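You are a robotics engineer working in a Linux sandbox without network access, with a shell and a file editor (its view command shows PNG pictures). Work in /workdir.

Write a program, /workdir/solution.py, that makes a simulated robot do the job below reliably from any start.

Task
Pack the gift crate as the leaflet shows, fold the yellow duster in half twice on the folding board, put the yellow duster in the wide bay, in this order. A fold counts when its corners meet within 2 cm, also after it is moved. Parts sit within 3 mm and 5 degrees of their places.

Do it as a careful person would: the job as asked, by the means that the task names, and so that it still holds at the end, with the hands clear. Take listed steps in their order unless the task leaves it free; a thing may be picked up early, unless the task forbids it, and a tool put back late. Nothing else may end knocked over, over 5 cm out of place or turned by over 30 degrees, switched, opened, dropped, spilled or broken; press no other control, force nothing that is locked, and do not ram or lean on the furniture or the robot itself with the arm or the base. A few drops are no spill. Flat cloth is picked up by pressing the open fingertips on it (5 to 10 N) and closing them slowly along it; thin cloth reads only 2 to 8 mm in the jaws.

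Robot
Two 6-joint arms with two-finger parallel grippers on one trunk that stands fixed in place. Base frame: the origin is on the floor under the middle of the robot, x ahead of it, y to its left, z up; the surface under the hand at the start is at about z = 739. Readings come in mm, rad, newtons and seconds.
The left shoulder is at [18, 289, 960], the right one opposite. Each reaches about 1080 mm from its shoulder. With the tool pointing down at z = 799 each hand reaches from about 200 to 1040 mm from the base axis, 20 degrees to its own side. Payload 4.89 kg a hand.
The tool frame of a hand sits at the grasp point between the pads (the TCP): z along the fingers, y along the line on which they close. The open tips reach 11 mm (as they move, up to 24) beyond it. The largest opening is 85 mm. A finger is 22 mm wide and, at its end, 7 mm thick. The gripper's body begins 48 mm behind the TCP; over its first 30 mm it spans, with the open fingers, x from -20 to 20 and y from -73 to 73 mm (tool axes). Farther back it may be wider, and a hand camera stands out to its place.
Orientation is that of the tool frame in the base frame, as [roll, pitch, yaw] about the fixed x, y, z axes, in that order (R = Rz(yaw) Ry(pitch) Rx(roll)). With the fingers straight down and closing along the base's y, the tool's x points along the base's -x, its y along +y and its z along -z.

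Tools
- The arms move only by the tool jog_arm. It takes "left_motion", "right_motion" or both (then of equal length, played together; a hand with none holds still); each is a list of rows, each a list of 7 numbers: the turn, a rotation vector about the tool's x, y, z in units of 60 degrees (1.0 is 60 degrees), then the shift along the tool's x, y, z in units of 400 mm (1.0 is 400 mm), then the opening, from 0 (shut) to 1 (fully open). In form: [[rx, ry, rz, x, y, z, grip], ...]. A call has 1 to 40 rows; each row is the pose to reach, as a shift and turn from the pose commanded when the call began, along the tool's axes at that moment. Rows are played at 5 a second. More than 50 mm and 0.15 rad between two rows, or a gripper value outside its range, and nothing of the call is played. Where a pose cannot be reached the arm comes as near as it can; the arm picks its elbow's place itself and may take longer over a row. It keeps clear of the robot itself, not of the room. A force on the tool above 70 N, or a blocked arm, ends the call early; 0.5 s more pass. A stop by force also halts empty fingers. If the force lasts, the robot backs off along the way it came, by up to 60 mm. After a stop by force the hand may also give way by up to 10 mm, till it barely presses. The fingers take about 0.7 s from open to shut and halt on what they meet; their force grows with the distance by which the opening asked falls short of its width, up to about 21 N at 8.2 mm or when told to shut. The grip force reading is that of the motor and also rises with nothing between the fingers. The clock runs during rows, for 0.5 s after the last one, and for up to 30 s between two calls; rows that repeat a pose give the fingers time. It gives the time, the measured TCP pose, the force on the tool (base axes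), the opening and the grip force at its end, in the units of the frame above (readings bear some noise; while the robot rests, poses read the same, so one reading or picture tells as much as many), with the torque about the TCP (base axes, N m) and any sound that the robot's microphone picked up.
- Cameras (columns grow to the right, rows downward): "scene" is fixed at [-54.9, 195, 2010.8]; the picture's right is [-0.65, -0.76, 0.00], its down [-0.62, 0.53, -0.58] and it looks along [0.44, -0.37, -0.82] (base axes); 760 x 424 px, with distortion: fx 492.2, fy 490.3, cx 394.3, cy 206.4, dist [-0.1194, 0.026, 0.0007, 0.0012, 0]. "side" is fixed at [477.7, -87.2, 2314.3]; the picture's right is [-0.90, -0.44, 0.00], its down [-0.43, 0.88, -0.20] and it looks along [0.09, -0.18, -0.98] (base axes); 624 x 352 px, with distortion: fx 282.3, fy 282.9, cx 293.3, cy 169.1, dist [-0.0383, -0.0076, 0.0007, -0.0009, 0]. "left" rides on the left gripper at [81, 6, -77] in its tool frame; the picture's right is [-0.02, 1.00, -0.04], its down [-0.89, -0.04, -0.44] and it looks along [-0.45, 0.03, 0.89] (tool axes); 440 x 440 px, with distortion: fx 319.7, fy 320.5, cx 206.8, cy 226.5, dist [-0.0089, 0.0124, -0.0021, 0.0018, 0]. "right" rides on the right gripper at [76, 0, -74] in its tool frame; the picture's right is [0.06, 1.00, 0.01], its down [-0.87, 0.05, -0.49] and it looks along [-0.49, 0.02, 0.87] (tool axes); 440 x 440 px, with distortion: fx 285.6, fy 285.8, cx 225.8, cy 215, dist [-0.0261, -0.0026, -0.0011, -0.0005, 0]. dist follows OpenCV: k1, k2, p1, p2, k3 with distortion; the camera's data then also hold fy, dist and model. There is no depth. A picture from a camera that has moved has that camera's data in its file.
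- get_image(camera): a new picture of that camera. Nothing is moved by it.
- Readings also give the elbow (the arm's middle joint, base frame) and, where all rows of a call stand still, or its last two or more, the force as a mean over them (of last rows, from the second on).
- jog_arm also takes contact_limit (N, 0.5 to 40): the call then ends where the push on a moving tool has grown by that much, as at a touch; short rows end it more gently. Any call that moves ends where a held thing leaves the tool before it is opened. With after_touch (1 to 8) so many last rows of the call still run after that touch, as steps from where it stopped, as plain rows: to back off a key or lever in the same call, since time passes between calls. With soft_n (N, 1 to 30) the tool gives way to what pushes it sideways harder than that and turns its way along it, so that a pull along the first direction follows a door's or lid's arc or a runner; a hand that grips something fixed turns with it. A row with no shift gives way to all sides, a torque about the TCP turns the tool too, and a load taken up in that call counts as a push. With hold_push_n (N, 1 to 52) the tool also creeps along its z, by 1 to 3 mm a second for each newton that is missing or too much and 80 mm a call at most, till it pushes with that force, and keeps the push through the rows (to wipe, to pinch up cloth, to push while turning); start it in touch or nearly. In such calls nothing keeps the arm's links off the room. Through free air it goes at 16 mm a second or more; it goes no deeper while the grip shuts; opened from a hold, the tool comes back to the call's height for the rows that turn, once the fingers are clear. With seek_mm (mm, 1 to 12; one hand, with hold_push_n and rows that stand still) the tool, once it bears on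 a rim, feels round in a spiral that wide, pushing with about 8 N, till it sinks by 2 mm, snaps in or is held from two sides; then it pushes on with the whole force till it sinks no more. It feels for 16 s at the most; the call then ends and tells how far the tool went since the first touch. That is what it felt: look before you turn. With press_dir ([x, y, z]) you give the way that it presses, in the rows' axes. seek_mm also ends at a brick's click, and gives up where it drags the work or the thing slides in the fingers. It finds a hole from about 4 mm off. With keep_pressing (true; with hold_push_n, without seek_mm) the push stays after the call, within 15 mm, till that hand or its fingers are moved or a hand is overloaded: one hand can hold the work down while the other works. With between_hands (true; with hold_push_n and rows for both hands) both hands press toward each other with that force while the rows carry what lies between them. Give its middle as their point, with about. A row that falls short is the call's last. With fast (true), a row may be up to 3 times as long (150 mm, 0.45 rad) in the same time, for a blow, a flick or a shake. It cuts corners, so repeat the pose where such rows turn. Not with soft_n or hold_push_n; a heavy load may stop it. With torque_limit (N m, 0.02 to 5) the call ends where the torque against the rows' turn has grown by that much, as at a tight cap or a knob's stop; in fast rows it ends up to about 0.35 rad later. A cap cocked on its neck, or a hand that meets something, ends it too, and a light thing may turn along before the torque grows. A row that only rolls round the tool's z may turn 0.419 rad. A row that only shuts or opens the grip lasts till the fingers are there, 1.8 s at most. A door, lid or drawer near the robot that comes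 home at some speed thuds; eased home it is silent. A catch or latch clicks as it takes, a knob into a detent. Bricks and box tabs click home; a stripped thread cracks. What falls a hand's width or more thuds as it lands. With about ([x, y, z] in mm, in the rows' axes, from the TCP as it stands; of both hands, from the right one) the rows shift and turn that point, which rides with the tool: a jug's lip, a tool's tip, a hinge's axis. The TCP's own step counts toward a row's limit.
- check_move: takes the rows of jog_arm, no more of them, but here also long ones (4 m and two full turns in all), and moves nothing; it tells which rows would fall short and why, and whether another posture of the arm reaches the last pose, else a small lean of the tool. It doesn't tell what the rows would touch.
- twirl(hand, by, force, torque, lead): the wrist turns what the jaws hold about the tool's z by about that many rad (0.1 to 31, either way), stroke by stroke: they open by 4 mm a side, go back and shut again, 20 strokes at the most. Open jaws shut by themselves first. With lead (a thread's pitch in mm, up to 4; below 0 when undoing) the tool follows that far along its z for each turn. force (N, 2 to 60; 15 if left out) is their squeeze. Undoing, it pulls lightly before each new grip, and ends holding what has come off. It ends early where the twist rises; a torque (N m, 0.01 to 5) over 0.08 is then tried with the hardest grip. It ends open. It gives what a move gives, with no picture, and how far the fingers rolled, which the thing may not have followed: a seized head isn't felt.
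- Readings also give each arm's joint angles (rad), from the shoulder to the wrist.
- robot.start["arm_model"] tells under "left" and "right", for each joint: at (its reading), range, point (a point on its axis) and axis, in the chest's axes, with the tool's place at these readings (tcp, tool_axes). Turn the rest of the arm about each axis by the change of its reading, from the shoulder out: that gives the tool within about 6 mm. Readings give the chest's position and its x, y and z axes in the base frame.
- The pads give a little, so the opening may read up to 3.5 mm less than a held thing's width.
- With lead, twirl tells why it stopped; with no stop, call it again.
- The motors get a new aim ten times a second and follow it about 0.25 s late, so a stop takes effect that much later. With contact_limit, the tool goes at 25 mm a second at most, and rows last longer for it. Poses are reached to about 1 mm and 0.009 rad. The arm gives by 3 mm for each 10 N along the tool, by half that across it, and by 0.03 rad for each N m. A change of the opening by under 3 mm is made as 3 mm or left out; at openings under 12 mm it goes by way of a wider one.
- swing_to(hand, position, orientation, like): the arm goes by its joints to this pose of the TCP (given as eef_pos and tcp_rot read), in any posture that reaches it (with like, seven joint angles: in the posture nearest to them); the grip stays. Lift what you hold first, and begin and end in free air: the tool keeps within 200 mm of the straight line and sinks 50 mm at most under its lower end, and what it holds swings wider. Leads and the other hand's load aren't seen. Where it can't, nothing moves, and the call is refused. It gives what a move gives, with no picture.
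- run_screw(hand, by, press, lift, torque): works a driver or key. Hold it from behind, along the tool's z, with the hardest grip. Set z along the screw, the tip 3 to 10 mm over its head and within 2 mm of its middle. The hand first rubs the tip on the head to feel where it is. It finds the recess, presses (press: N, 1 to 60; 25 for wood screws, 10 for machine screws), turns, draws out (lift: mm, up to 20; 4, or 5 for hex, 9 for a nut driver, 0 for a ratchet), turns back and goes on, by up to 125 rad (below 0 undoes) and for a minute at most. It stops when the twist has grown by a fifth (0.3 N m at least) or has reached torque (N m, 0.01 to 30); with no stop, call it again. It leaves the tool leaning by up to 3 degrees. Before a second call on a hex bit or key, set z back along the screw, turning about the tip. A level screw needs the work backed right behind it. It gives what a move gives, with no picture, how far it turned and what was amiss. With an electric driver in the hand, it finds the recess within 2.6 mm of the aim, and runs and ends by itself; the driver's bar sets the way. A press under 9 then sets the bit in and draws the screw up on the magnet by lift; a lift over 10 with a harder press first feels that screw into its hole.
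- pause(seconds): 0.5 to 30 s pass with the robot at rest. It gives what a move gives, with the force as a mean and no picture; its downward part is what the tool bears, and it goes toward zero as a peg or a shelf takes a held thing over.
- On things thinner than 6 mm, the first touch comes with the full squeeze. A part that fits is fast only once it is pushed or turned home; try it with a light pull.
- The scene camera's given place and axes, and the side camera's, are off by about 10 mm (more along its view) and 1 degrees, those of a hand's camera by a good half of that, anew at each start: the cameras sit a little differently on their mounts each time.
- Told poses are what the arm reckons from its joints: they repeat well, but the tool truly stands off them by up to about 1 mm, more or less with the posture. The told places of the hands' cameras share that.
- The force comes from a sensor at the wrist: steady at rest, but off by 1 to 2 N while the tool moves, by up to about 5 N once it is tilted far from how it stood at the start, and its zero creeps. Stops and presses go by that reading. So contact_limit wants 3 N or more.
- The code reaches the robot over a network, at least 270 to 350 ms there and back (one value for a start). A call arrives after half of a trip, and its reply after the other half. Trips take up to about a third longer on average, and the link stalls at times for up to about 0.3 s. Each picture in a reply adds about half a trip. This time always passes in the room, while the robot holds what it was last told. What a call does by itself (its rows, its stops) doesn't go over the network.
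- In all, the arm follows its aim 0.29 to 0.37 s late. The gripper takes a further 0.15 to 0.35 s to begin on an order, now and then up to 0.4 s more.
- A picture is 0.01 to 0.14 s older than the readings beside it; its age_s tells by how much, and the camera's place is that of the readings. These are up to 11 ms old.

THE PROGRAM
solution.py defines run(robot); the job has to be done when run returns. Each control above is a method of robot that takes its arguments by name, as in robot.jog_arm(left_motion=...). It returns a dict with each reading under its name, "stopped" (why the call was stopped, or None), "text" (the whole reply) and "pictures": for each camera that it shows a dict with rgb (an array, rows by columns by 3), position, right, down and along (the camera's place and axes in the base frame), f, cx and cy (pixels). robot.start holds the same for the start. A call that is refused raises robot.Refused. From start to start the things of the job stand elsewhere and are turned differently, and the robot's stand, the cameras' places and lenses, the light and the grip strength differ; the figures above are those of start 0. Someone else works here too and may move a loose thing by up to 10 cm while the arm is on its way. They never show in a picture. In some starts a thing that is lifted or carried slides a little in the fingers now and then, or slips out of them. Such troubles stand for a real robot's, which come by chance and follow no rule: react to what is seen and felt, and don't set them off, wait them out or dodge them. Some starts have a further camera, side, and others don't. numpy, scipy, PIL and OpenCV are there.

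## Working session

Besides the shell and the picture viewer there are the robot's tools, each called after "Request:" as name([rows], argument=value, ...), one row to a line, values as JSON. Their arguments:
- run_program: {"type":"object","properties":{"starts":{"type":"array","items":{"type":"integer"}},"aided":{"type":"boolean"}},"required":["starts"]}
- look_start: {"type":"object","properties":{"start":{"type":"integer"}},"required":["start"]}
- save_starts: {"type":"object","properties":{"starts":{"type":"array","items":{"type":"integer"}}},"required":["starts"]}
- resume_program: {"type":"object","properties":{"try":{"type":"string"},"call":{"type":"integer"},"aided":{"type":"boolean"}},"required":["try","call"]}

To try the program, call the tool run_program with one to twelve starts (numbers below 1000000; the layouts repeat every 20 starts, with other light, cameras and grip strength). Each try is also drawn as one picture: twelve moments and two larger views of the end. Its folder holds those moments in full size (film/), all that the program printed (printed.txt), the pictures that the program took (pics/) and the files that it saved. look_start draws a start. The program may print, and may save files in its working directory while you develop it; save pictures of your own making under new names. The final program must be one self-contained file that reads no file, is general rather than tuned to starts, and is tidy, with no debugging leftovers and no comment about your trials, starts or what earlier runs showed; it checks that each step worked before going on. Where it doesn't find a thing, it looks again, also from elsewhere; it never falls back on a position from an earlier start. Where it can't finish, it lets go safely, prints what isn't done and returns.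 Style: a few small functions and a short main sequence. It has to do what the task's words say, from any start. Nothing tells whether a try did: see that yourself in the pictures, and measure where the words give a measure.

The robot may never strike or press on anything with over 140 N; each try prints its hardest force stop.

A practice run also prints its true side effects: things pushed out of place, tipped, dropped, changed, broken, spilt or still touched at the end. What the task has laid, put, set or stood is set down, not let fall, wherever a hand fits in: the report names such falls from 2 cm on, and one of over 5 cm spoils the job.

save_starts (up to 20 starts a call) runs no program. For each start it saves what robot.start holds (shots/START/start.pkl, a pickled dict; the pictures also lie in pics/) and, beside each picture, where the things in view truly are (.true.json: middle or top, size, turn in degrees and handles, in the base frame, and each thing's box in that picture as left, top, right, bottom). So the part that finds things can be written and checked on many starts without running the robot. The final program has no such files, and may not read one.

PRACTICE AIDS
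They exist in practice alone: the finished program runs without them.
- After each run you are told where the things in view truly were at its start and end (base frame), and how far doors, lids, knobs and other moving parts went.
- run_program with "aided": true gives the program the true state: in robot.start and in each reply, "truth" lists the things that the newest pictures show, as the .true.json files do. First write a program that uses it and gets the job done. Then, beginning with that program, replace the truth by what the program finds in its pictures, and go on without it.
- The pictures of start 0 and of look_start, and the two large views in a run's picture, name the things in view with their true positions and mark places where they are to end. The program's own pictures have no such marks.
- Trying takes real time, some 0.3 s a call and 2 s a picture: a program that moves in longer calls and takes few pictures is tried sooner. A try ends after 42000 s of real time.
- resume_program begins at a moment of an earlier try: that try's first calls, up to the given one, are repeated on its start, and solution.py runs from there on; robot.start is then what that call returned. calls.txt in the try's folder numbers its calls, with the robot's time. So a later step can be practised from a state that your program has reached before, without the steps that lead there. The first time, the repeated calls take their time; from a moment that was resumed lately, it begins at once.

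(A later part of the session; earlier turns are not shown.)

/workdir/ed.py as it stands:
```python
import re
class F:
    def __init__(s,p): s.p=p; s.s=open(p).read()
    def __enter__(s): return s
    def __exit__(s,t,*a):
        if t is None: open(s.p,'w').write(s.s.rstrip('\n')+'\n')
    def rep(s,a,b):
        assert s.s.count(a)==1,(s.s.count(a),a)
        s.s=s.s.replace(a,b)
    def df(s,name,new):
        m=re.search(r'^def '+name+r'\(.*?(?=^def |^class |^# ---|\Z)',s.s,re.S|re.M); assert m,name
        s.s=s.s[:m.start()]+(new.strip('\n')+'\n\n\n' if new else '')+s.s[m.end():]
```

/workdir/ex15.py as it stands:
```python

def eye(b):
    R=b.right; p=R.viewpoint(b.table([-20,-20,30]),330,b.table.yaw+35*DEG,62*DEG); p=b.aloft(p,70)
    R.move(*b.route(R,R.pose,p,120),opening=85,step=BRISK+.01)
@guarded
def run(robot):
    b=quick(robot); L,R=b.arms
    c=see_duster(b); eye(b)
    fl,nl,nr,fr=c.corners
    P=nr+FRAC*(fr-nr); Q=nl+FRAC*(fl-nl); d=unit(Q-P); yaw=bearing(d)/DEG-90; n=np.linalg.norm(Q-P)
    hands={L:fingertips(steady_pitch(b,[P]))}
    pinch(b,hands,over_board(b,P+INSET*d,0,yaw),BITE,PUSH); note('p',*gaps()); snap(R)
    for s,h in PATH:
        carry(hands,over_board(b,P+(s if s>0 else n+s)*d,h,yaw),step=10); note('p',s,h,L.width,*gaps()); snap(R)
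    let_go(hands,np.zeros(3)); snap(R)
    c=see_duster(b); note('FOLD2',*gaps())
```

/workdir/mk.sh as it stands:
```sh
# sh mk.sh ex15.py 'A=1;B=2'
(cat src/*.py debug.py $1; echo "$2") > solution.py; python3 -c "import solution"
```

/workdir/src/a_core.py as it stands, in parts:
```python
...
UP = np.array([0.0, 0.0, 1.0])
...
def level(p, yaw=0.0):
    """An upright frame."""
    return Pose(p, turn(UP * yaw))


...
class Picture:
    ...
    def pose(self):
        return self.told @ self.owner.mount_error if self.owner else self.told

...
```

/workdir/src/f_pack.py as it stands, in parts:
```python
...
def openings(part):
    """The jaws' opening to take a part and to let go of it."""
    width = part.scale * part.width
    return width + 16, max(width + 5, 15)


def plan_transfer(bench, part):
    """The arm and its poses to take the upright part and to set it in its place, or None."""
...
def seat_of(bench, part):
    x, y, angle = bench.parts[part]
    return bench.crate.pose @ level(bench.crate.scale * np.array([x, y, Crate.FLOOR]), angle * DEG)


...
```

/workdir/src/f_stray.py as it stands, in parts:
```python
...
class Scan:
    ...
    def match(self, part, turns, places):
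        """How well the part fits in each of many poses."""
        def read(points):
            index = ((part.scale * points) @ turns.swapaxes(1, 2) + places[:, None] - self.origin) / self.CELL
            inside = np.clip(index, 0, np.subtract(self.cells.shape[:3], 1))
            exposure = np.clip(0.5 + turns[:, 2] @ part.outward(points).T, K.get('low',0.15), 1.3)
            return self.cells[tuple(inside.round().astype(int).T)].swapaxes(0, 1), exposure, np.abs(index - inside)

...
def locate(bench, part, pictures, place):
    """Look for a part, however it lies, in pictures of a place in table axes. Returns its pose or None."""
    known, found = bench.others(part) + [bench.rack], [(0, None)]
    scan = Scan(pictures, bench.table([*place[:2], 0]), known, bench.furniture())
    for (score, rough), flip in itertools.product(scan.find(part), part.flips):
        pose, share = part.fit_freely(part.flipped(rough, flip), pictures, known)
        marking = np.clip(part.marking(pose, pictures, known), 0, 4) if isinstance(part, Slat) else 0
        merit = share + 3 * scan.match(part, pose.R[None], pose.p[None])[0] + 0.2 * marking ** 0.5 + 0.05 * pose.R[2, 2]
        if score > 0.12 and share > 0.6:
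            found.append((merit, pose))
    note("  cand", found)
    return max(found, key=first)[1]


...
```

```bash
cd /workdir && python3 - <<'E'
from ed import F
import re
with F('src/f_stray.py') as f:
    f.rep("""        merit = share + 3 * scan.match(part, pose.R[None], pose.p[None])[0] + 0.2 * marking ** 0.5 + 0.05 * pose.R[2, 2]
""","""        odds = np.interp(pose.R[2, 2], [-1, -0.8, 1], [-0.35, -0.04, 0.05])  # things seldom land on their heads
        merit = share + 3 * scan.match(part, pose.R[None], pose.p[None])[0] + 0.2 * marking ** 0.5 + odds
""")
s=open('src/f_stray.py').read()
s=re.sub(r"K\.get\('\w+',([\d.]+)\)",lambda m: ('0' if m[1][0]=='.' else '')+m[1],s)
open('src/f_stray.py','w').write(s)
E
grep -n "K\.\|K\[" src/*.py; cat src/f_pack.py; cat t_plan.py
```

```text
src/i_fold.py:68:        return min(arm.posture(pose)[1] - 155, TRUNK.distance(spheres).min() - 22,


# ---------------------------------------------------------------- finding the parts

CLEAR_MATCH, FAINT_MATCH = 0.38, 0.2
SWINGING_HEIGHT = 170  # at which a part clears all else, however it is held


def find_crate(bench, pictures):
    crate = Crate()
    area, yaws, scales = bench.table @ level([-10, -285, 0]), np.arange(-24, 25, 1.5), np.arange(0.9, 1.15, 0.02)
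    crate.spot(pictures[::2], area, (120, 110), yaws, scales, cell=2)
    scales = crate.scale + np.arange(-0.02, 0.021, 0.008)
    if crate.spot(pictures[1::2], crate.pose, (8, 8), np.arange(-1.5, 2, 0.5), scales) < CLEAR_MATCH:
        raise Failed("the crate is not to be seen")
    crate.fit(pictures, lift=3, growth=0.02)
    return crate


def spot_part(bench, part, pictures):
    """Look for a part in pictures of the rack or the table. Tells whether it is there."""
    others = bench.others(part)
    taken = [bench.crate.bulk()] + [box for other in others for box in other.solids()]
    ground = bench.table + UP * (bench.crate.pose.p[2] - bench.table.p[2])
    if isinstance(part, Slat):
        area, half_size, yaws = level([*RACK_AREA[:2], Rack.FLOOR * part.scale]), (105, 50), range(82, 99)
    else:
        area, half_size, yaws = level([45, -515, 0]), (245, 165), range(0, 90, 4) if isinstance(part, Pot) else [0]
    score = part.spot(pictures, ground @ area, half_size, yaws, taken=taken)
    note("spot", part.name, round(score, 2))
    if score < CLEAR_MATCH:
        part.pose = None
        return False
    part.fit(pictures, others)
    return True


def take_stock(bench):
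    """Look all round, set the cameras right and find the crate and its parts."""
    pictures, around, rack = find_table(bench), {}, []
    bench.park(bench.right)
    for arm in bench.arms:
        around[arm] = circle_crate(bench, arm)
        pictures += around[arm] + bench.views(arm, LEAFLET_AREA, [(260, -arm.side * 20, 45)])
        rack += bench.views(arm, RACK_AREA, [(260, 0, 35), (260, -arm.side * 45, 20), (300, 0, 5)])
    goods = view_goods(bench, 0)
    calibrate(bench.arms, pictures + rack + goods)
    bench.table = fit_board(pictures[:9], bench.table)
    for arm in bench.arms:
        arm.grey = table_grey(around[arm], bench.table)
    bench.crate = find_crate(bench, around[bench.left] + around[bench.right])
    bench.rack.pose, bench.rack.scale = bench.table @ level([*RACK_AREA[:2], 0]), bench.crate.scale
    for part in bench.parts:
        part.scale = bench.crate.scale
        spot_part(bench, part, rack if isinstance(part, Slat) else goods)
    for part in bench.parts:
        if part.pose and part.one_way:
            face_right_way(bench, part, rack, (AS_IS, END_FOR_END))


def view_goods(bench, turned):
    near = [(350, turned + yaw, slant) for yaw, slant in ((0, 0), (60, 20), (-60, 20), (0, 25))]
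    far = [(350, turned - 30, 35), (350, turned, 45)]
    return bench.views(bench.right, GOODS_AREA, near) + bench.views(bench.right, [130, -610, 35], far)


def face_right_way(bench, slat, pictures, ways):
    """Tell by its slots or letters in which of these ways a board stands; the first is the likeliest."""
    poses, yaw = [slat.flipped(slat.pose, way) for way in ways], (slat.pose.yaw - bench.table.yaw) / DEG
    yaw = 30 + wrap(yaw + 60, 180)
    for direction in ((240, yaw, 38), (220, yaw + 15, 30), (220, yaw - 15, 45), (240, yaw - 180, 35), None):
        markings = [slat.marking(pose, pictures, bench.others(slat)) if pictures else 0 for pose in poses]
        note("slots", np.round(markings, 2))
        if max(markings) > max(sorted(markings)[-2], 0) + 0.05:
            slat.pose = poses[np.argmax(markings)]
            return
        pictures = direction and bench.views(bench.right, bench.table.local(slat.pose(15 * UP)), [direction])
    if slat.one_way:
        raise Failed(f"the slots of the {slat.name} are not to be seen")


def confirm(bench, part, pictures):
    """Refine a part's pose in close pictures. Tells whether it is still there."""
    before = part.pose
    score = part.spot(pictures, part.pose, (10, 10), [0] if isinstance(part, Round) else range(-6, 7))
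    share = part.fit(pictures, bench.others(part), lift=0.3 if len(pictures) > 1 else 1e-4)
    note("confirm", "%.2f %.2f" % (score, share), before.local(part.pose.p).round(1), err(part))
    if score < FAINT_MATCH:
        part.lose(before.p)
    return part.pose is not None


def track_crate(bench, arm, picture, leeway=0.0):
    """Follow the crate and what is in it, once it is off by the leeway. Tells whether the picture was enough."""
    crate, before = bench.crate, bench.crate.pose
    share = crate.fit([picture], bench.others(crate), lift=0.3)
    shift = np.linalg.norm(crate.pose.p - before.p)
    note("crate", "%.2f" % share, before.local(crate.pose.p).round(1), err(crate))
    steady = share > 0.35 and shift < 4
    if not steady:
        ahead = bench.ahead(arm, before.p)
        pictures = bench.views(arm, bench.table.local(before.p), [(400, ahead + yaw, 10, 180) for yaw in (-40, 40, 0)])
        if crate.spot(pictures, before, (120, 120), np.arange(-30, 31, 1.5), cell=2) < FAINT_MATCH:
            raise Failed("the crate is not to be seen")
        crate.spot(pictures, crate.pose, (4, 4), np.arange(-1.5, 2, 0.5))
        crate.fit(pictures)
        note("REFOUND crate", err(crate))
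    elif shift < leeway:
        crate.pose = before
    for part in bench.packed:
        part.pose = crate.pose @ before.inverse() @ part.pose
    return steady


def close_view(bench, arm, part, like):
    """Pictures, one or none, from close above a part, with the hand turned as in the pose given."""
    yaw = (bearing(-like.R[:, 0]) - bench.table.yaw) / DEG
    return bench.views(arm, bench.table.local(part.pose(part.scale * part.height * UP)), [(220, yaw, 0)])


# ---------------------------------------------------------------- packing

def clearance(pose, opening, obstacles, way):
    """How far the hand stays from the obstacles as it comes straight to the pose from that way."""
    points = pose(hand_points(opening)) + np.arange(0, 61, 12)[:, None, None] * way
    return min(box.distance(points).min() for box in obstacles)


def ease_of(bench, arm, part, pose, opening, obstacles, way=UP, least_gap=0):
    """How easily the arm takes or sets down a part in this pose."""
    over, other = bench.aloft(pose, carrying_height(part)), bench.other(arm)
    if arm.reaches(pose) and arm.reaches(over) and bench.arm_height(arm, pose) > 90:
        room = min(bench.room(arm, pose, 15 - 4 * least_gap), bench.room(arm, over))
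        gap = clearance(pose, opening, obstacles, way)
        if room > 22 and gap > least_gap:
            _, stretch, roll = arm.posture(pose)
            cramped = 230 - cdist(arm.spheres(over), other.spheres(other.rest)).min()
            strain = abs(roll) + max(stretch - 760, 0) / 20 + max(cramped, 0) / 8
            return 2 * min(gap, 3 * gap, 5) + min(room, 60) / 10 - strain
    return -np.inf


def grip_on(part, pitch):
    """The tool's pose in the frame of a part that it holds as deeply as it may."""
    depth = part.scale * (part.height - part.hold[2])
    pose = tool(part.scale * np.array(part.hold) + depth / 2 * UP, 0, pitch * DEG)
    past_middle = (depth / 2 - 11 * abs(np.sin(pitch * DEG))) / np.cos(pitch * DEG)
    return pose @ Pose([0, 0, past_middle - tip_reach(part.scale * part.width)])


def best_stance(bench, arm, part, frames, grip, opening):
    """Of several frames of the part, the one in which this grip is easiest, and how easy."""
    on_table = bench.crate.pose.local(frames[0].p)[2] < 2.5
    obstacles = [box for other in bench.others(part) + [bench.rack] * int(on_table) for box in other.solids()]
    return max(((ease_of(bench, arm, part, frame @ grip, opening, obstacles), frame) for frame in frames), key=first)


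def carrying_height(part):
    return part.scale * (105 + part.hold[2]) + 10


def openings(part):
    """The jaws' opening to take a part and to let go of it."""
    width = part.scale * part.width
    return width + 16, max(width + 5, 15)


def plan_transfer(bench, part):
    """The arm and its poses to take the upright part and to set it in its place, or None."""
    best, goal = (-np.inf, None), seat_of(bench, part)
    for arm, pitch in itertools.product(bench.arms, range(-40, 41, 10)):
        for grip_turns in [part.grip_turns] if len(part.turns) > 1 else zip(part.grip_turns):
            frames = ([pose @ level([0, 0, 0], angle * DEG) for angle in grip_turns] for pose in (part.pose, goal))
            (ease, start), (more, end) = (best_stance(bench, arm, part, choice, grip_on(part, pitch), opening)
                                          for choice, opening in zip(frames, openings(part)))
            ease += more - (pitch / 14) ** 2 - 2 * bench.parked(arm)
            if ease > best[0]:
                best = ease, (arm, start @ grip_on(part, pitch), end @ grip_on(part, pitch))
    return best[1]


def seat_of(bench, part):
    x, y, angle = bench.parts[part]
    return bench.crate.pose @ level(bench.crate.scale * np.array([x, y, Crate.FLOOR]), angle * DEG)


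def pick_up(bench, part, arm, grip):
    """Look at the part and take it with the grip that is given in its frame. Tells whether the jaws hold it."""
    start = part.pose @ grip
    pictures = close_view(bench, arm, part, start)
    bench.travel(arm, bench.aloft(start, 105), FULL_OPENING, 105)
    if not confirm(bench, part, [arm.look()]) or not confirm(bench, part, pictures + [arm.picture]):
        return False
    arm.move(arm.pose, opening=openings(part)[0])
    stopped = arm.move(part.pose @ grip, step=5, contact_limit=7)
    if not stopped:
        arm.move(arm.pose, opening=0)
    note("grip", stopped, arm.width, inhand(part, arm, grip))
    part.lose(arm.pose.p)
    if stopped or abs(arm.width + 0.5 - part.scale * part.width) > 3 or arm.move(arm.pose + 20 * UP, step=8):
        withdraw(bench, arm, openings(part)[0])
        return False
    arm.load = [box.corners() for box in part.solids(grip.inverse())]
    return True


def withdraw(bench, arm, opening):
    arm.load = []
    arm.move(arm.pose, opening=opening)
    arm.move(arm.pose, arm.pose + 25 * UP, step=12)
    arm.move(bench.aloft(arm.pose, 105))
    arm.move(arm.pose, opening=FULL_OPENING)


def touch_down(arm, pose, limit):
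    """Go down to the pose till something bears. Returns how far above the pose that was."""
    if arm.pose.p[2] < pose.p[2] + 14 or not arm.move(pose + 8 * UP, step=4, contact_limit=limit):
        arm.move(pose + -4 * UP, step=3, contact_limit=limit)
    return arm.pose.p[2] - pose.p[2]


def sway(arm, pose, width):
    """Rock the two ends of a board from side to side, each at its own pace, while bearing down lightly."""
    beat = np.r_[np.linspace(0, 1, 33), 1, 1]
    near, far = (width * np.sin(2 * np.pi * swings * beat) for swings in (4, 3))
    arm.play([level(pose.p + pose.R[:, 1] * (a + b) / 2 - depth * UP, (a - b) / 160) @ Pose(np.zeros(3), pose.R)
              for a, b, depth in zip(near, far, 5 * beat)], contact_limit=14)


def board_load(arm):
    """The upward force on the held board, and the force at one of its ends that would tilt it as hard."""
    return np.array([arm.force[2], arm.torque @ arm.pose.R[:, 1] / 80])


def slot_in(slat, arm, pose):
    """Lower a board into its grooves, feeling for them at the rim. Tells whether it went all the way in."""
    free, rim = board_load(arm), slat.scale * (Crate.RIM - Crate.FLOOR)
    for width, along in ((1.5, 0), (3, 0), (2, 3), (2, -3), (4, 0)):
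        aim = pose + along * unit(np.cross(pose.R[:, 1], UP))
        arm.move(aim + (arm.pose.p[2] - pose.p[2]) * UP, aim + (rim - 1) * UP, step=4, contact_limit=4)
        entry = arm.pose.p[2] - pose.p[2]
        sway(arm, arm.pose, width)
        note("  load", round(entry - rim, 1), board_load(arm) - free)
        if np.abs(board_load(arm) - free).max() < 2.5:
            return entry - touch_down(arm, Pose([*arm.pose.p[:2], pose.p[2]], pose.R), 7) > 0.8 * rim
        note("down", round(entry, 1))
        arm.move(arm.pose + 10 * UP, step=4)
    return False


def still_held(bench, part, arm):
    """Whether the jaws hold the part; if not, it is lost from here."""
    if arm.reply["stopped"]:
        arm.move(arm.pose, arm.pose, arm.pose)
    if arm.width < 2:
        note("LOST")
        part.lose(arm.pose.p)
        withdraw(bench, arm, 15)
    return bool(arm.load)


def carry(bench, part, arm, goal, height):
    """Travel with a part. Tells whether it is still held."""
    for _ in range(3):
        stopped = bench.travel(arm, goal, None, height, SLOW)
        if not still_held(bench, part, arm):
            return False
        if not stopped:
            return True
    raise Failed(f"the way of the {part.name} is blocked")


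def lay_down(bench, arm):
    """Lay whatever the hand holds in the wide bay, as it hangs."""
    pose = tool(bench.crate.bay().p, bench.crate.pose.yaw)
    pose = pose + (pose.p - pose(np.vstack(arm.load).mean(0))) * [1, 1, 0]
    bench.travel(arm, bench.aloft(pose, SWINGING_HEIGHT), None, SWINGING_HEIGHT, SLOW)
    arm.move(pose + 25 * UP, step=5, contact_limit=5)
    withdraw(bench, arm, min(arm.width + 16, FULL_OPENING))


def place_in_bay(bench, part, arm, grip):
    """The frame in which the arm can stand the part in the wide bay, or None."""
    frames = [bench.crate.bay() @ level([-8, 0, 0], angle * DEG) for angle in part.grip_turns]
    ease, frame = best_stance(bench, arm, part, frames, grip, arm.width + 16)
    return frame if ease > -np.inf and grip.R[2, 2] < -0.7 else None


def set_in_bay(bench, part, arm, grip):
    """Stand the held part in the wide bay, where it can be taken afresh."""
    frame, width, high = place_in_bay(bench, part, arm, grip), arm.width, carrying_height(part)
    if frame is None:
        raise Failed(f"the {part.name} cannot be set down")
    if carry(bench, part, arm, bench.aloft(frame @ grip, high), high):
        if touch_down(arm, frame @ grip, 15) > 3:
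            arm.move(arm.pose, opening=width + 7)
            touch_down(arm, frame @ grip + 4 * UP, 8)
            arm.move(arm.pose, opening=0)
        part.pose = frame
        withdraw(bench, arm, width + 16)


def bring_over(bench, part, arm, grip, seated):
    """Carry the part to just over its place; seated is the tool's pose there. Tells whether it is still held."""
    high, low = carrying_height(part), part.scale * (Crate.RIM - Crate.FLOOR + 20) * UP
    aside, sightings = [25 * (seated.p[0] < 0), 0, 0], 0  # keeps the crate's front in view
    for _ in range(6):
        end = bench.crate.pose @ (seated + aside)
        if not carry(bench, part, arm, end + low if sightings else bench.aloft(end, high), high):
            return False
        steady = track_crate(bench, arm, arm.look(), leeway=0 if isinstance(part, Slat) else 2.5)
        note("held", arm.width, inhand(part, arm, grip))
        sightings = sightings + 1 if steady else 0
        if sightings == 2:
            arm.move(*[bench.crate.pose @ seated + low] * 3, step=10)
            return still_held(bench, part, arm)
    raise Failed("the crate does not keep still")


def press_home(bench, slat, arm):
    """Press on a board with the shut fingers, which also tells how high it stands."""
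    top = slat.pose(slat.scale * np.array([slat.hold[0], 0, slat.height]))
    lowest = arm.pose([np.clip(-110 * arm.pose.R[2, 0], -11, 11), 0, tip_reach(0)])
    over, touching = arm.pose, arm.pose + (top - lowest)
    arm.move(over, opening=0)
    slat.pose = slat.pose + touch_down(arm, touching, 8) * UP
    arm.move(over)
    arm.move(over, opening=FULL_OPENING)


def is_seated(bench, part, arm):
    """Check a part against its place: a board by touch, and goods from above."""
    if isinstance(part, Slat):
        press_home(bench, part, arm)
    pictures = close_view(bench, arm, part, arm.pose) or [arm.look()]
    track_crate(bench, arm, pictures[0])
    if isinstance(part, Slat):
        note("SET", part.name, seat_err(part))
        note("home", round(seat_of(bench, part).local(part.pose.p)[2], 1))
        return abs(seat_of(bench, part).local(part.pose.p)[2]) < 3.2
    if not confirm(bench, part, pictures):
        return False
    off = seat_of(bench, part).inverse() @ part.pose
    askew = 0 if isinstance(part, Round) else abs(wrap(off.yaw, np.pi / 2)) / DEG
    note("SET", part.name, off.p[:2].round(1), round(askew, 1), seat_err(part))
    return np.hypot(*off.p[:2]) < 2.0 and askew < 3.5


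def transfer(bench, part, arm, start, end):
    """Take the part from where it was last seen and set it in its place. Tells whether it sits there."""
    grip, seated = part.pose.inverse() @ start, bench.crate.pose.inverse() @ end
    note("PLAN", part.name, arm.name, round(np.arcsin(-start.R[2, 0]) / DEG))
    if not (pick_up(bench, part, arm, grip) and bring_over(bench, part, arm, grip, seated)):
        return False
    end = bench.crate.pose @ seated
    if not (slot_in(part, arm, end) if isinstance(part, Slat) else touch_down(arm, end, 5) < 25):
        note("BLOCKED", inhand(part, arm, grip))
        arm.move(end + 70 * UP, step=8)
        set_in_bay(bench, part, arm, grip)
        return False
    note("down", round(arm.pose.p[2] - end.p[2], 1), inhand(part, arm, grip))
    part.pose = bench.crate.pose @ seated @ grip.inverse()
    withdraw(bench, arm, openings(part)[1])
    return is_seated(bench, part, arm)
from dev import *
from tools import truth
exec(use('a_','b_','c_','d_','e_','f_','g_','h_'))
KEY={'long divider':'long pale','short divider':'short dark'}
def world(s):
    class Rb: start=pickle.load(open(f'shots/{s}/start.pkl','rb'))
    b=Bench(Rb); T=survey(s,globals())[2] if s in surveys() else truth(s); t=get(T,'folding')[0]; b.table=level(np.add(t['top'],[0,0,-5]),(t['yaw']+90)*DEG)
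    for a in b.arms: a.pose=a.rest
    t=get(T,'crate')[0]; c=b.crate=Crate(); c.scale=t['size'][1]/302; c.pose=level([*t['centre'][:2],b.table.p[2]],(t['yaw']+90)*DEG); T=list(T)
    for p in b.parts:
        p.scale=c.scale; t=get(T,KEY.get(p.name,p.name))
        if t: t=t[0]; T.remove(t); p.pose=level([*t['centre'][:2],t['foot_top_z'][0]],t['yaw']*DEG)
    return b
if __name__=='__main__':
  for s in map(int,sys.argv[1:]):
    b=world(s); out=[]; t0=time.time()
    for p in b.parts:
        if p.pose is None: out.append('?'); p.pose=seat_of(b,p); continue
        r=plan_transfer(b,p,seat_of(b,p))
        if r:
            arm,a,e=r; ob=[x for o in b.others(p) for x in o.solids()]; h=carrying_height(p)
            ok=b.route(arm,a,e,h) and b.route(arm,arm.pose,a,115); arm.pose=b.aloft(e,115); b.other(arm).pose=b.other(arm).rest
            out.append('%s%+d(%d,%d)%s'%(arm.name[0].upper(),round(np.arcsin(-a.R[2,0])/DEG),min(9,clearance(a,openings(p)[0],ob)),min(9,clearance(e,openings(p)[1],ob)),'' if ok else 'NOROUTE'))
        else: out.append('NONE-'+p.name[:4])
        p.pose=seat_of(b,p)
    print(s,*out,'%.0fs'%(time.time()-t0))
```

```bash
cd /workdir && python3 - <<'E'
from ed import F
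with F('t_plan.py') as f:
    f.rep("plan_transfer(b,p,seat_of(b,p))","plan_transfer(b,p)")
    f.rep("openings(p)[0],ob)","openings(p)[0],ob,UP)")
    f.rep("openings(p)[1],ob)","openings(p)[1],ob,UP)")
    f.rep("    return b\n","    b.rack.scale=c.scale; b.rack.pose=b.table@level([104,-509,0])\n    return b\n")
E
export OMP_NUM_THREADS=1 OPENBLAS_NUM_THREADS=1; (python3 t_plan.py 0 1 2 3 4 5 6 7 8 9 > /tmp/a0 2>&1 & python3 t_plan.py 10 11 12 13 14 15 16 17 18 19 > /tmp/a1 2>&1; wait; cat /tmp/a0 /tmp/a1)
```

```text
0 R-20(8,9) R-20(9,9) R-10(6,9) R-10(9,9) R+0(9,5) R+0(9,9) R+10(9,9) R-20(9,4) R-20(9,4) R+10(9,4) R+0(9,9) 7s
1 R+0(9,9) R-20(9,9) R+0(9,9) R-10(8,6) R+0(9,5) R+0(9,9) R+0(9,9) R+0(8,3) R+0(9,3) R+10(9,5) R-20(9,9) 7s
2 L+0(8,9) L+0(9,9) L+0(7,9) L+0(9,9) L+0(9,5) L+0(9,9) L+0(9,9) L+20(9,5) L-20(9,5) L+10(9,4) L+0(9,9) 8s
3 L+0(7,9) L+0(7,9) L+0(8,9) L+0(7,9) L+0(9,4) L+0(9,9) L+0(9,9) L+20(9,4) L-20(9,4) L+10(9,3) L+0(9,9) 8s
4 R-20(9,9) R-20(9,9) R-10(9,9) L+20(9,9) L+0(6,5) L+10(9,9) L+0(9,9) R+0(9,3) R+0(9,3) R+10(9,5) R+0(9,9) 8s
5 L+0(9,9) L+0(9,9) L+0(9,9) L+0(9,9) L+0(9,5) L+0(9,9) L+0(9,9) L+20(9,3) L+0(9,3) L+10(9,5) L+0(9,9) 7s
6 R-20(8,9) R-20(9,9) R+0(9,9) R-10(9,7) R+0(9,5) R+0(9,9) R+0(9,9) R+0(9,3) R+10(9,3) R+0(9,5) R+0(9,9) 7s
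7 R-10(9,9) R-20(9,9) R-10(9,9) R-10(9,6) R+0(9,5) R+10(9,9) R+0(9,9) R+0(9,3) R+0(9,3) R+10(9,5) R+0(9,9) 7s
8 L+0(9,9) L+0(9,9) L+0(9,9) L+0(9,9) L+0(6,5) L+0(9,9) L+0(9,9) L+0(9,3) L+0(9,3) L+0(9,5) L+0(9,9) 7s
9 L+0(8,9) L+10(9,9) L+0(7,9) L+0(9,9) L+0(9,5) L+0(9,9) L+0(9,9) L+0(6,3) L-20(9,4) L+10(9,4) L+0(9,9) 7s
10 L+0(9,9) L+10(9,9) L+0(9,9) L+0(9,9) L+0(5,5) L+0(9,9) L+20(9,9) L+20(9,3) L-10(9,3) L+0(9,4) L+0(9,9) 8s
11 R-20(8,9) R-20(9,9) R+0(9,9) R-10(9,7) R+0(9,5) R+40(9,9) R+0(9,9) R+0(9,3) R-10(9,3) R+0(9,4) R+0(9,9) 7s
12 L+0(8,9) L+10(9,9) L+0(8,9) L+0(9,9) L+0(9,5) L+0(9,9) L+0(9,9) L+0(9,3) L+0(9,3) L+10(6,5) L+0(9,9) 8s
13 L+0(9,9) L+0(9,9) L+0(9,9) L+0(9,9) L+0(9,5) L+0(9,9) L+0(9,9) L+0(9,3) L+0(9,3) L+10(9,5) L+0(9,9) 7s
14 L+10(9,9) L+0(9,9) L+0(9,9) L-10(9,9) L+0(9,5) L+0(9,9) L+0(9,9) L+0(9,3) L+0(9,3) L+10(9,5) L+0(9,9) 8s
15 R-20(8,9) R+0(9,9) R-10(9,9) R-10(9,9) R+0(9,5) R+20(9,9) R+0(9,9) R+0(9,3) R+0(6,3) R+10(9,5) R-10(9,9) 7s
16 R-20(9,9) R-20(9,9) R+0(9,9) R+0(9,9) R+0(9,5) R+0(9,9) R+40(9,9) R+0(9,3) R+0(9,3) R+10(9,5) R-20(9,9) 7s
17 R-20(7,9) R-10(9,9) R+0(8,9) R-10(9,5) R+0(9,5) R+0(9,9) R+0(9,9) R+20(7,4) R-20(9,4) R+10(9,4) R+0(9,9) 7s
18 L+10(9,9) L+10(9,9) L+0(9,9) L+0(9,9) L+0(5,5) L+0(9,9) L+0(9,9) L+20(9,3) L+0(9,3) L+0(9,5) L+0(9,9) 7s
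19 R-20(8,9) R-10(9,9) R+0(9,9) R-10(9,6) R+0(7,5) R+0(9,9) R+0(9,9) R+30(9,5) R+0(9,3) R+10(9,5) R+0(9,9) 7s
```

```bash
cd /workdir && sh mk.sh ex32.py 'WHICH=range(11);CHANCE=.25;CLOTH=1' && cat debug.py | head -70
```

```text
# ---- development hooks
import json as _json, sys as _sys
np.set_printoptions(precision=2,suppress=True,linewidth=200)
LOG={'looks':[],'notes':[]}; STATE={}
def note(*a):
    b=STATE.get('bench'); t=max(x.reply['t'] for x in b.arms) if b else 0
    open('notes.txt','a').write(f'{t:.0f} '+' '.join(str(x) for x in a).replace('array','').replace('np.float64','')+'\n')
def _look(self):
    r=self.robot.get_image(camera=self.name); f=_sys._getframe(1); names=[]
    while f and len(names)<6: names.append(f.f_code.co_name); f=f.f_back
    b=STATE.get('bench')
    LOG['looks'].append({'arm':self.name,'width':self.width,'by':names,'tag':STATE.get('tag'),'truth':r.get('truth'),'t':self.reply['t'],
        'err':[self.mount_error.p.tolist(),self.mount_error.R.tolist()],'grey':list(map(float,self.grey)),'mount':[self.mount.p.tolist(),self.mount.R.tolist()],
        'table':[*b.table.p,b.table.yaw] if b and b.table else None})
    _json.dump(LOG,open('log.json','w'))
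    self.picture=Picture(r['pictures'][self.name],self); return self.picture
Arm.look=_look
_init=Bench.__init__
def _i(self,robot): _init(self,robot); STATE['bench']=self
Bench.__init__=_i
_play=play
def play(paths,opening=None,**o):
    s=_play(paths,opening,**o)
    for a,p in paths.items():
        e=a.pose.p-p[-1].p
        if (s and 'changed by' not in s) or (not s and np.linalg.norm(e)>7 and 'hold_push_n' not in o): note('!!',a.name,s,e,_sys._getframe(2).f_code.co_name,_sys._getframe(3).f_code.co_name)
    t=next(iter(paths)).reply['text']
    for l in t.split('\n'):
        if 'sound' in l or 'heard' in l or 'out of reach' in l: note('>>',l.replace('out of reach, approached as far as the arm can','OOR')[:200])
    return s
def true(name):
    for l in LOG['looks'][::-1]:
        T=[t for t in l['truth'] or [] if name in t['name']]
        if T: return T
def quick(robot):
    import pickle
    d=robot.get_image(camera='left')['pictures']['left']; q=pickle.load(open('/workdir/cal/quick.pkl','rb'))[round(d['f'],1),round(d['cx'],1)]
    class Rb:
        start=pickle.load(open(f'/workdir/shots/{q["s"]}/start.pkl','rb'))
        def __getattr__(s,n): return getattr(robot,n)
    b=Bench(Rb()); r=robot.pause(seconds=.5); b.table=level(q['table'][:3],q['table'][3]); STATE['s']=q['s']; STATE['T']=q['T']
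    for a in b.arms: a.read(r); a.opening=min(a.width,85); a.mount_error=Pose(*q['err'][a.name]); a.grey=q['grey'][a.name]
    c=[t for t in q['T'] if 'crate' in t['name']][0]; s=c['size'][0]/176; F=level([*c['centre'][:2],b.table.p[2]],(c['yaw']+90)*DEG)
    class C:
        bulk=lambda _:Box(F,[-158*s,-95*s,0],[158*s,95*s,50*s]); bay=lambda _:F@Pose([-56*s,0,5.5*s])
    b.crate=C(); return b
def keep(b):
    import pickle
    p=b.left.picture
    pickle.dump({'key':(round(p.focal[0],1),round(p.centre[0],1)),'start':{k:(v if k!='pictures' else {n:v[n] for n in('left','right')}) for k,v in b.robot.start.items()},'table':[*b.table.p,b.table.yaw],
      'arms':{a.name:(a.mount_error.p,a.mount_error.R,a.grey) for a in b.arms},'crate':(b.crate.pose.p,b.crate.pose.R,b.crate.scale)},open('state.pkl','wb'))
def again(robot):
    import pickle,glob
    d=robot.get_image(camera='left')['pictures']['left']
    q=next(q for q in (pickle.load(open(f,'rb')) for f in sorted(glob.glob('/workdir/runs/*/state.pkl'))[::-1]) if q['key']==(round(d['f'],1),round(d['cx'],1)))
    class Rb:
        start=q['start']
        def __getattr__(s,n): return getattr(robot,n)
    b=Bench(Rb()); r=robot.pause(seconds=.5); b.table=level(q['table'][:3],q['table'][3])
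    for a in b.arms: a.read(r); a.opening=min(a.width,85)*(a.width>6); a.mount_error=Pose(*q['arms'][a.name][:2]); a.grey=q['arms'][a.name][2]
    b.crate=Crate(); b.crate.pose=Pose(*q['crate'][:2]); b.crate.scale=q['crate'][2]
    for p in b.parts: p.scale=b.crate.scale; p.pose=seat_of(b,p); b.packed.append(p)
    return b
def corners():
    b=STATE['bench']; T=[t for t in max((a.reply for a in b.arms),key=lambda r:r['t']).get('truth') or [] if 'duster' in t['name']] or true('duster')
    return b.table.local(T[0]['own_corners'])
def snap(*arms):
    for a in arms: a.look()
    note('snap',corners().round().astype(int).tolist(),[a.width for a in arms])
```

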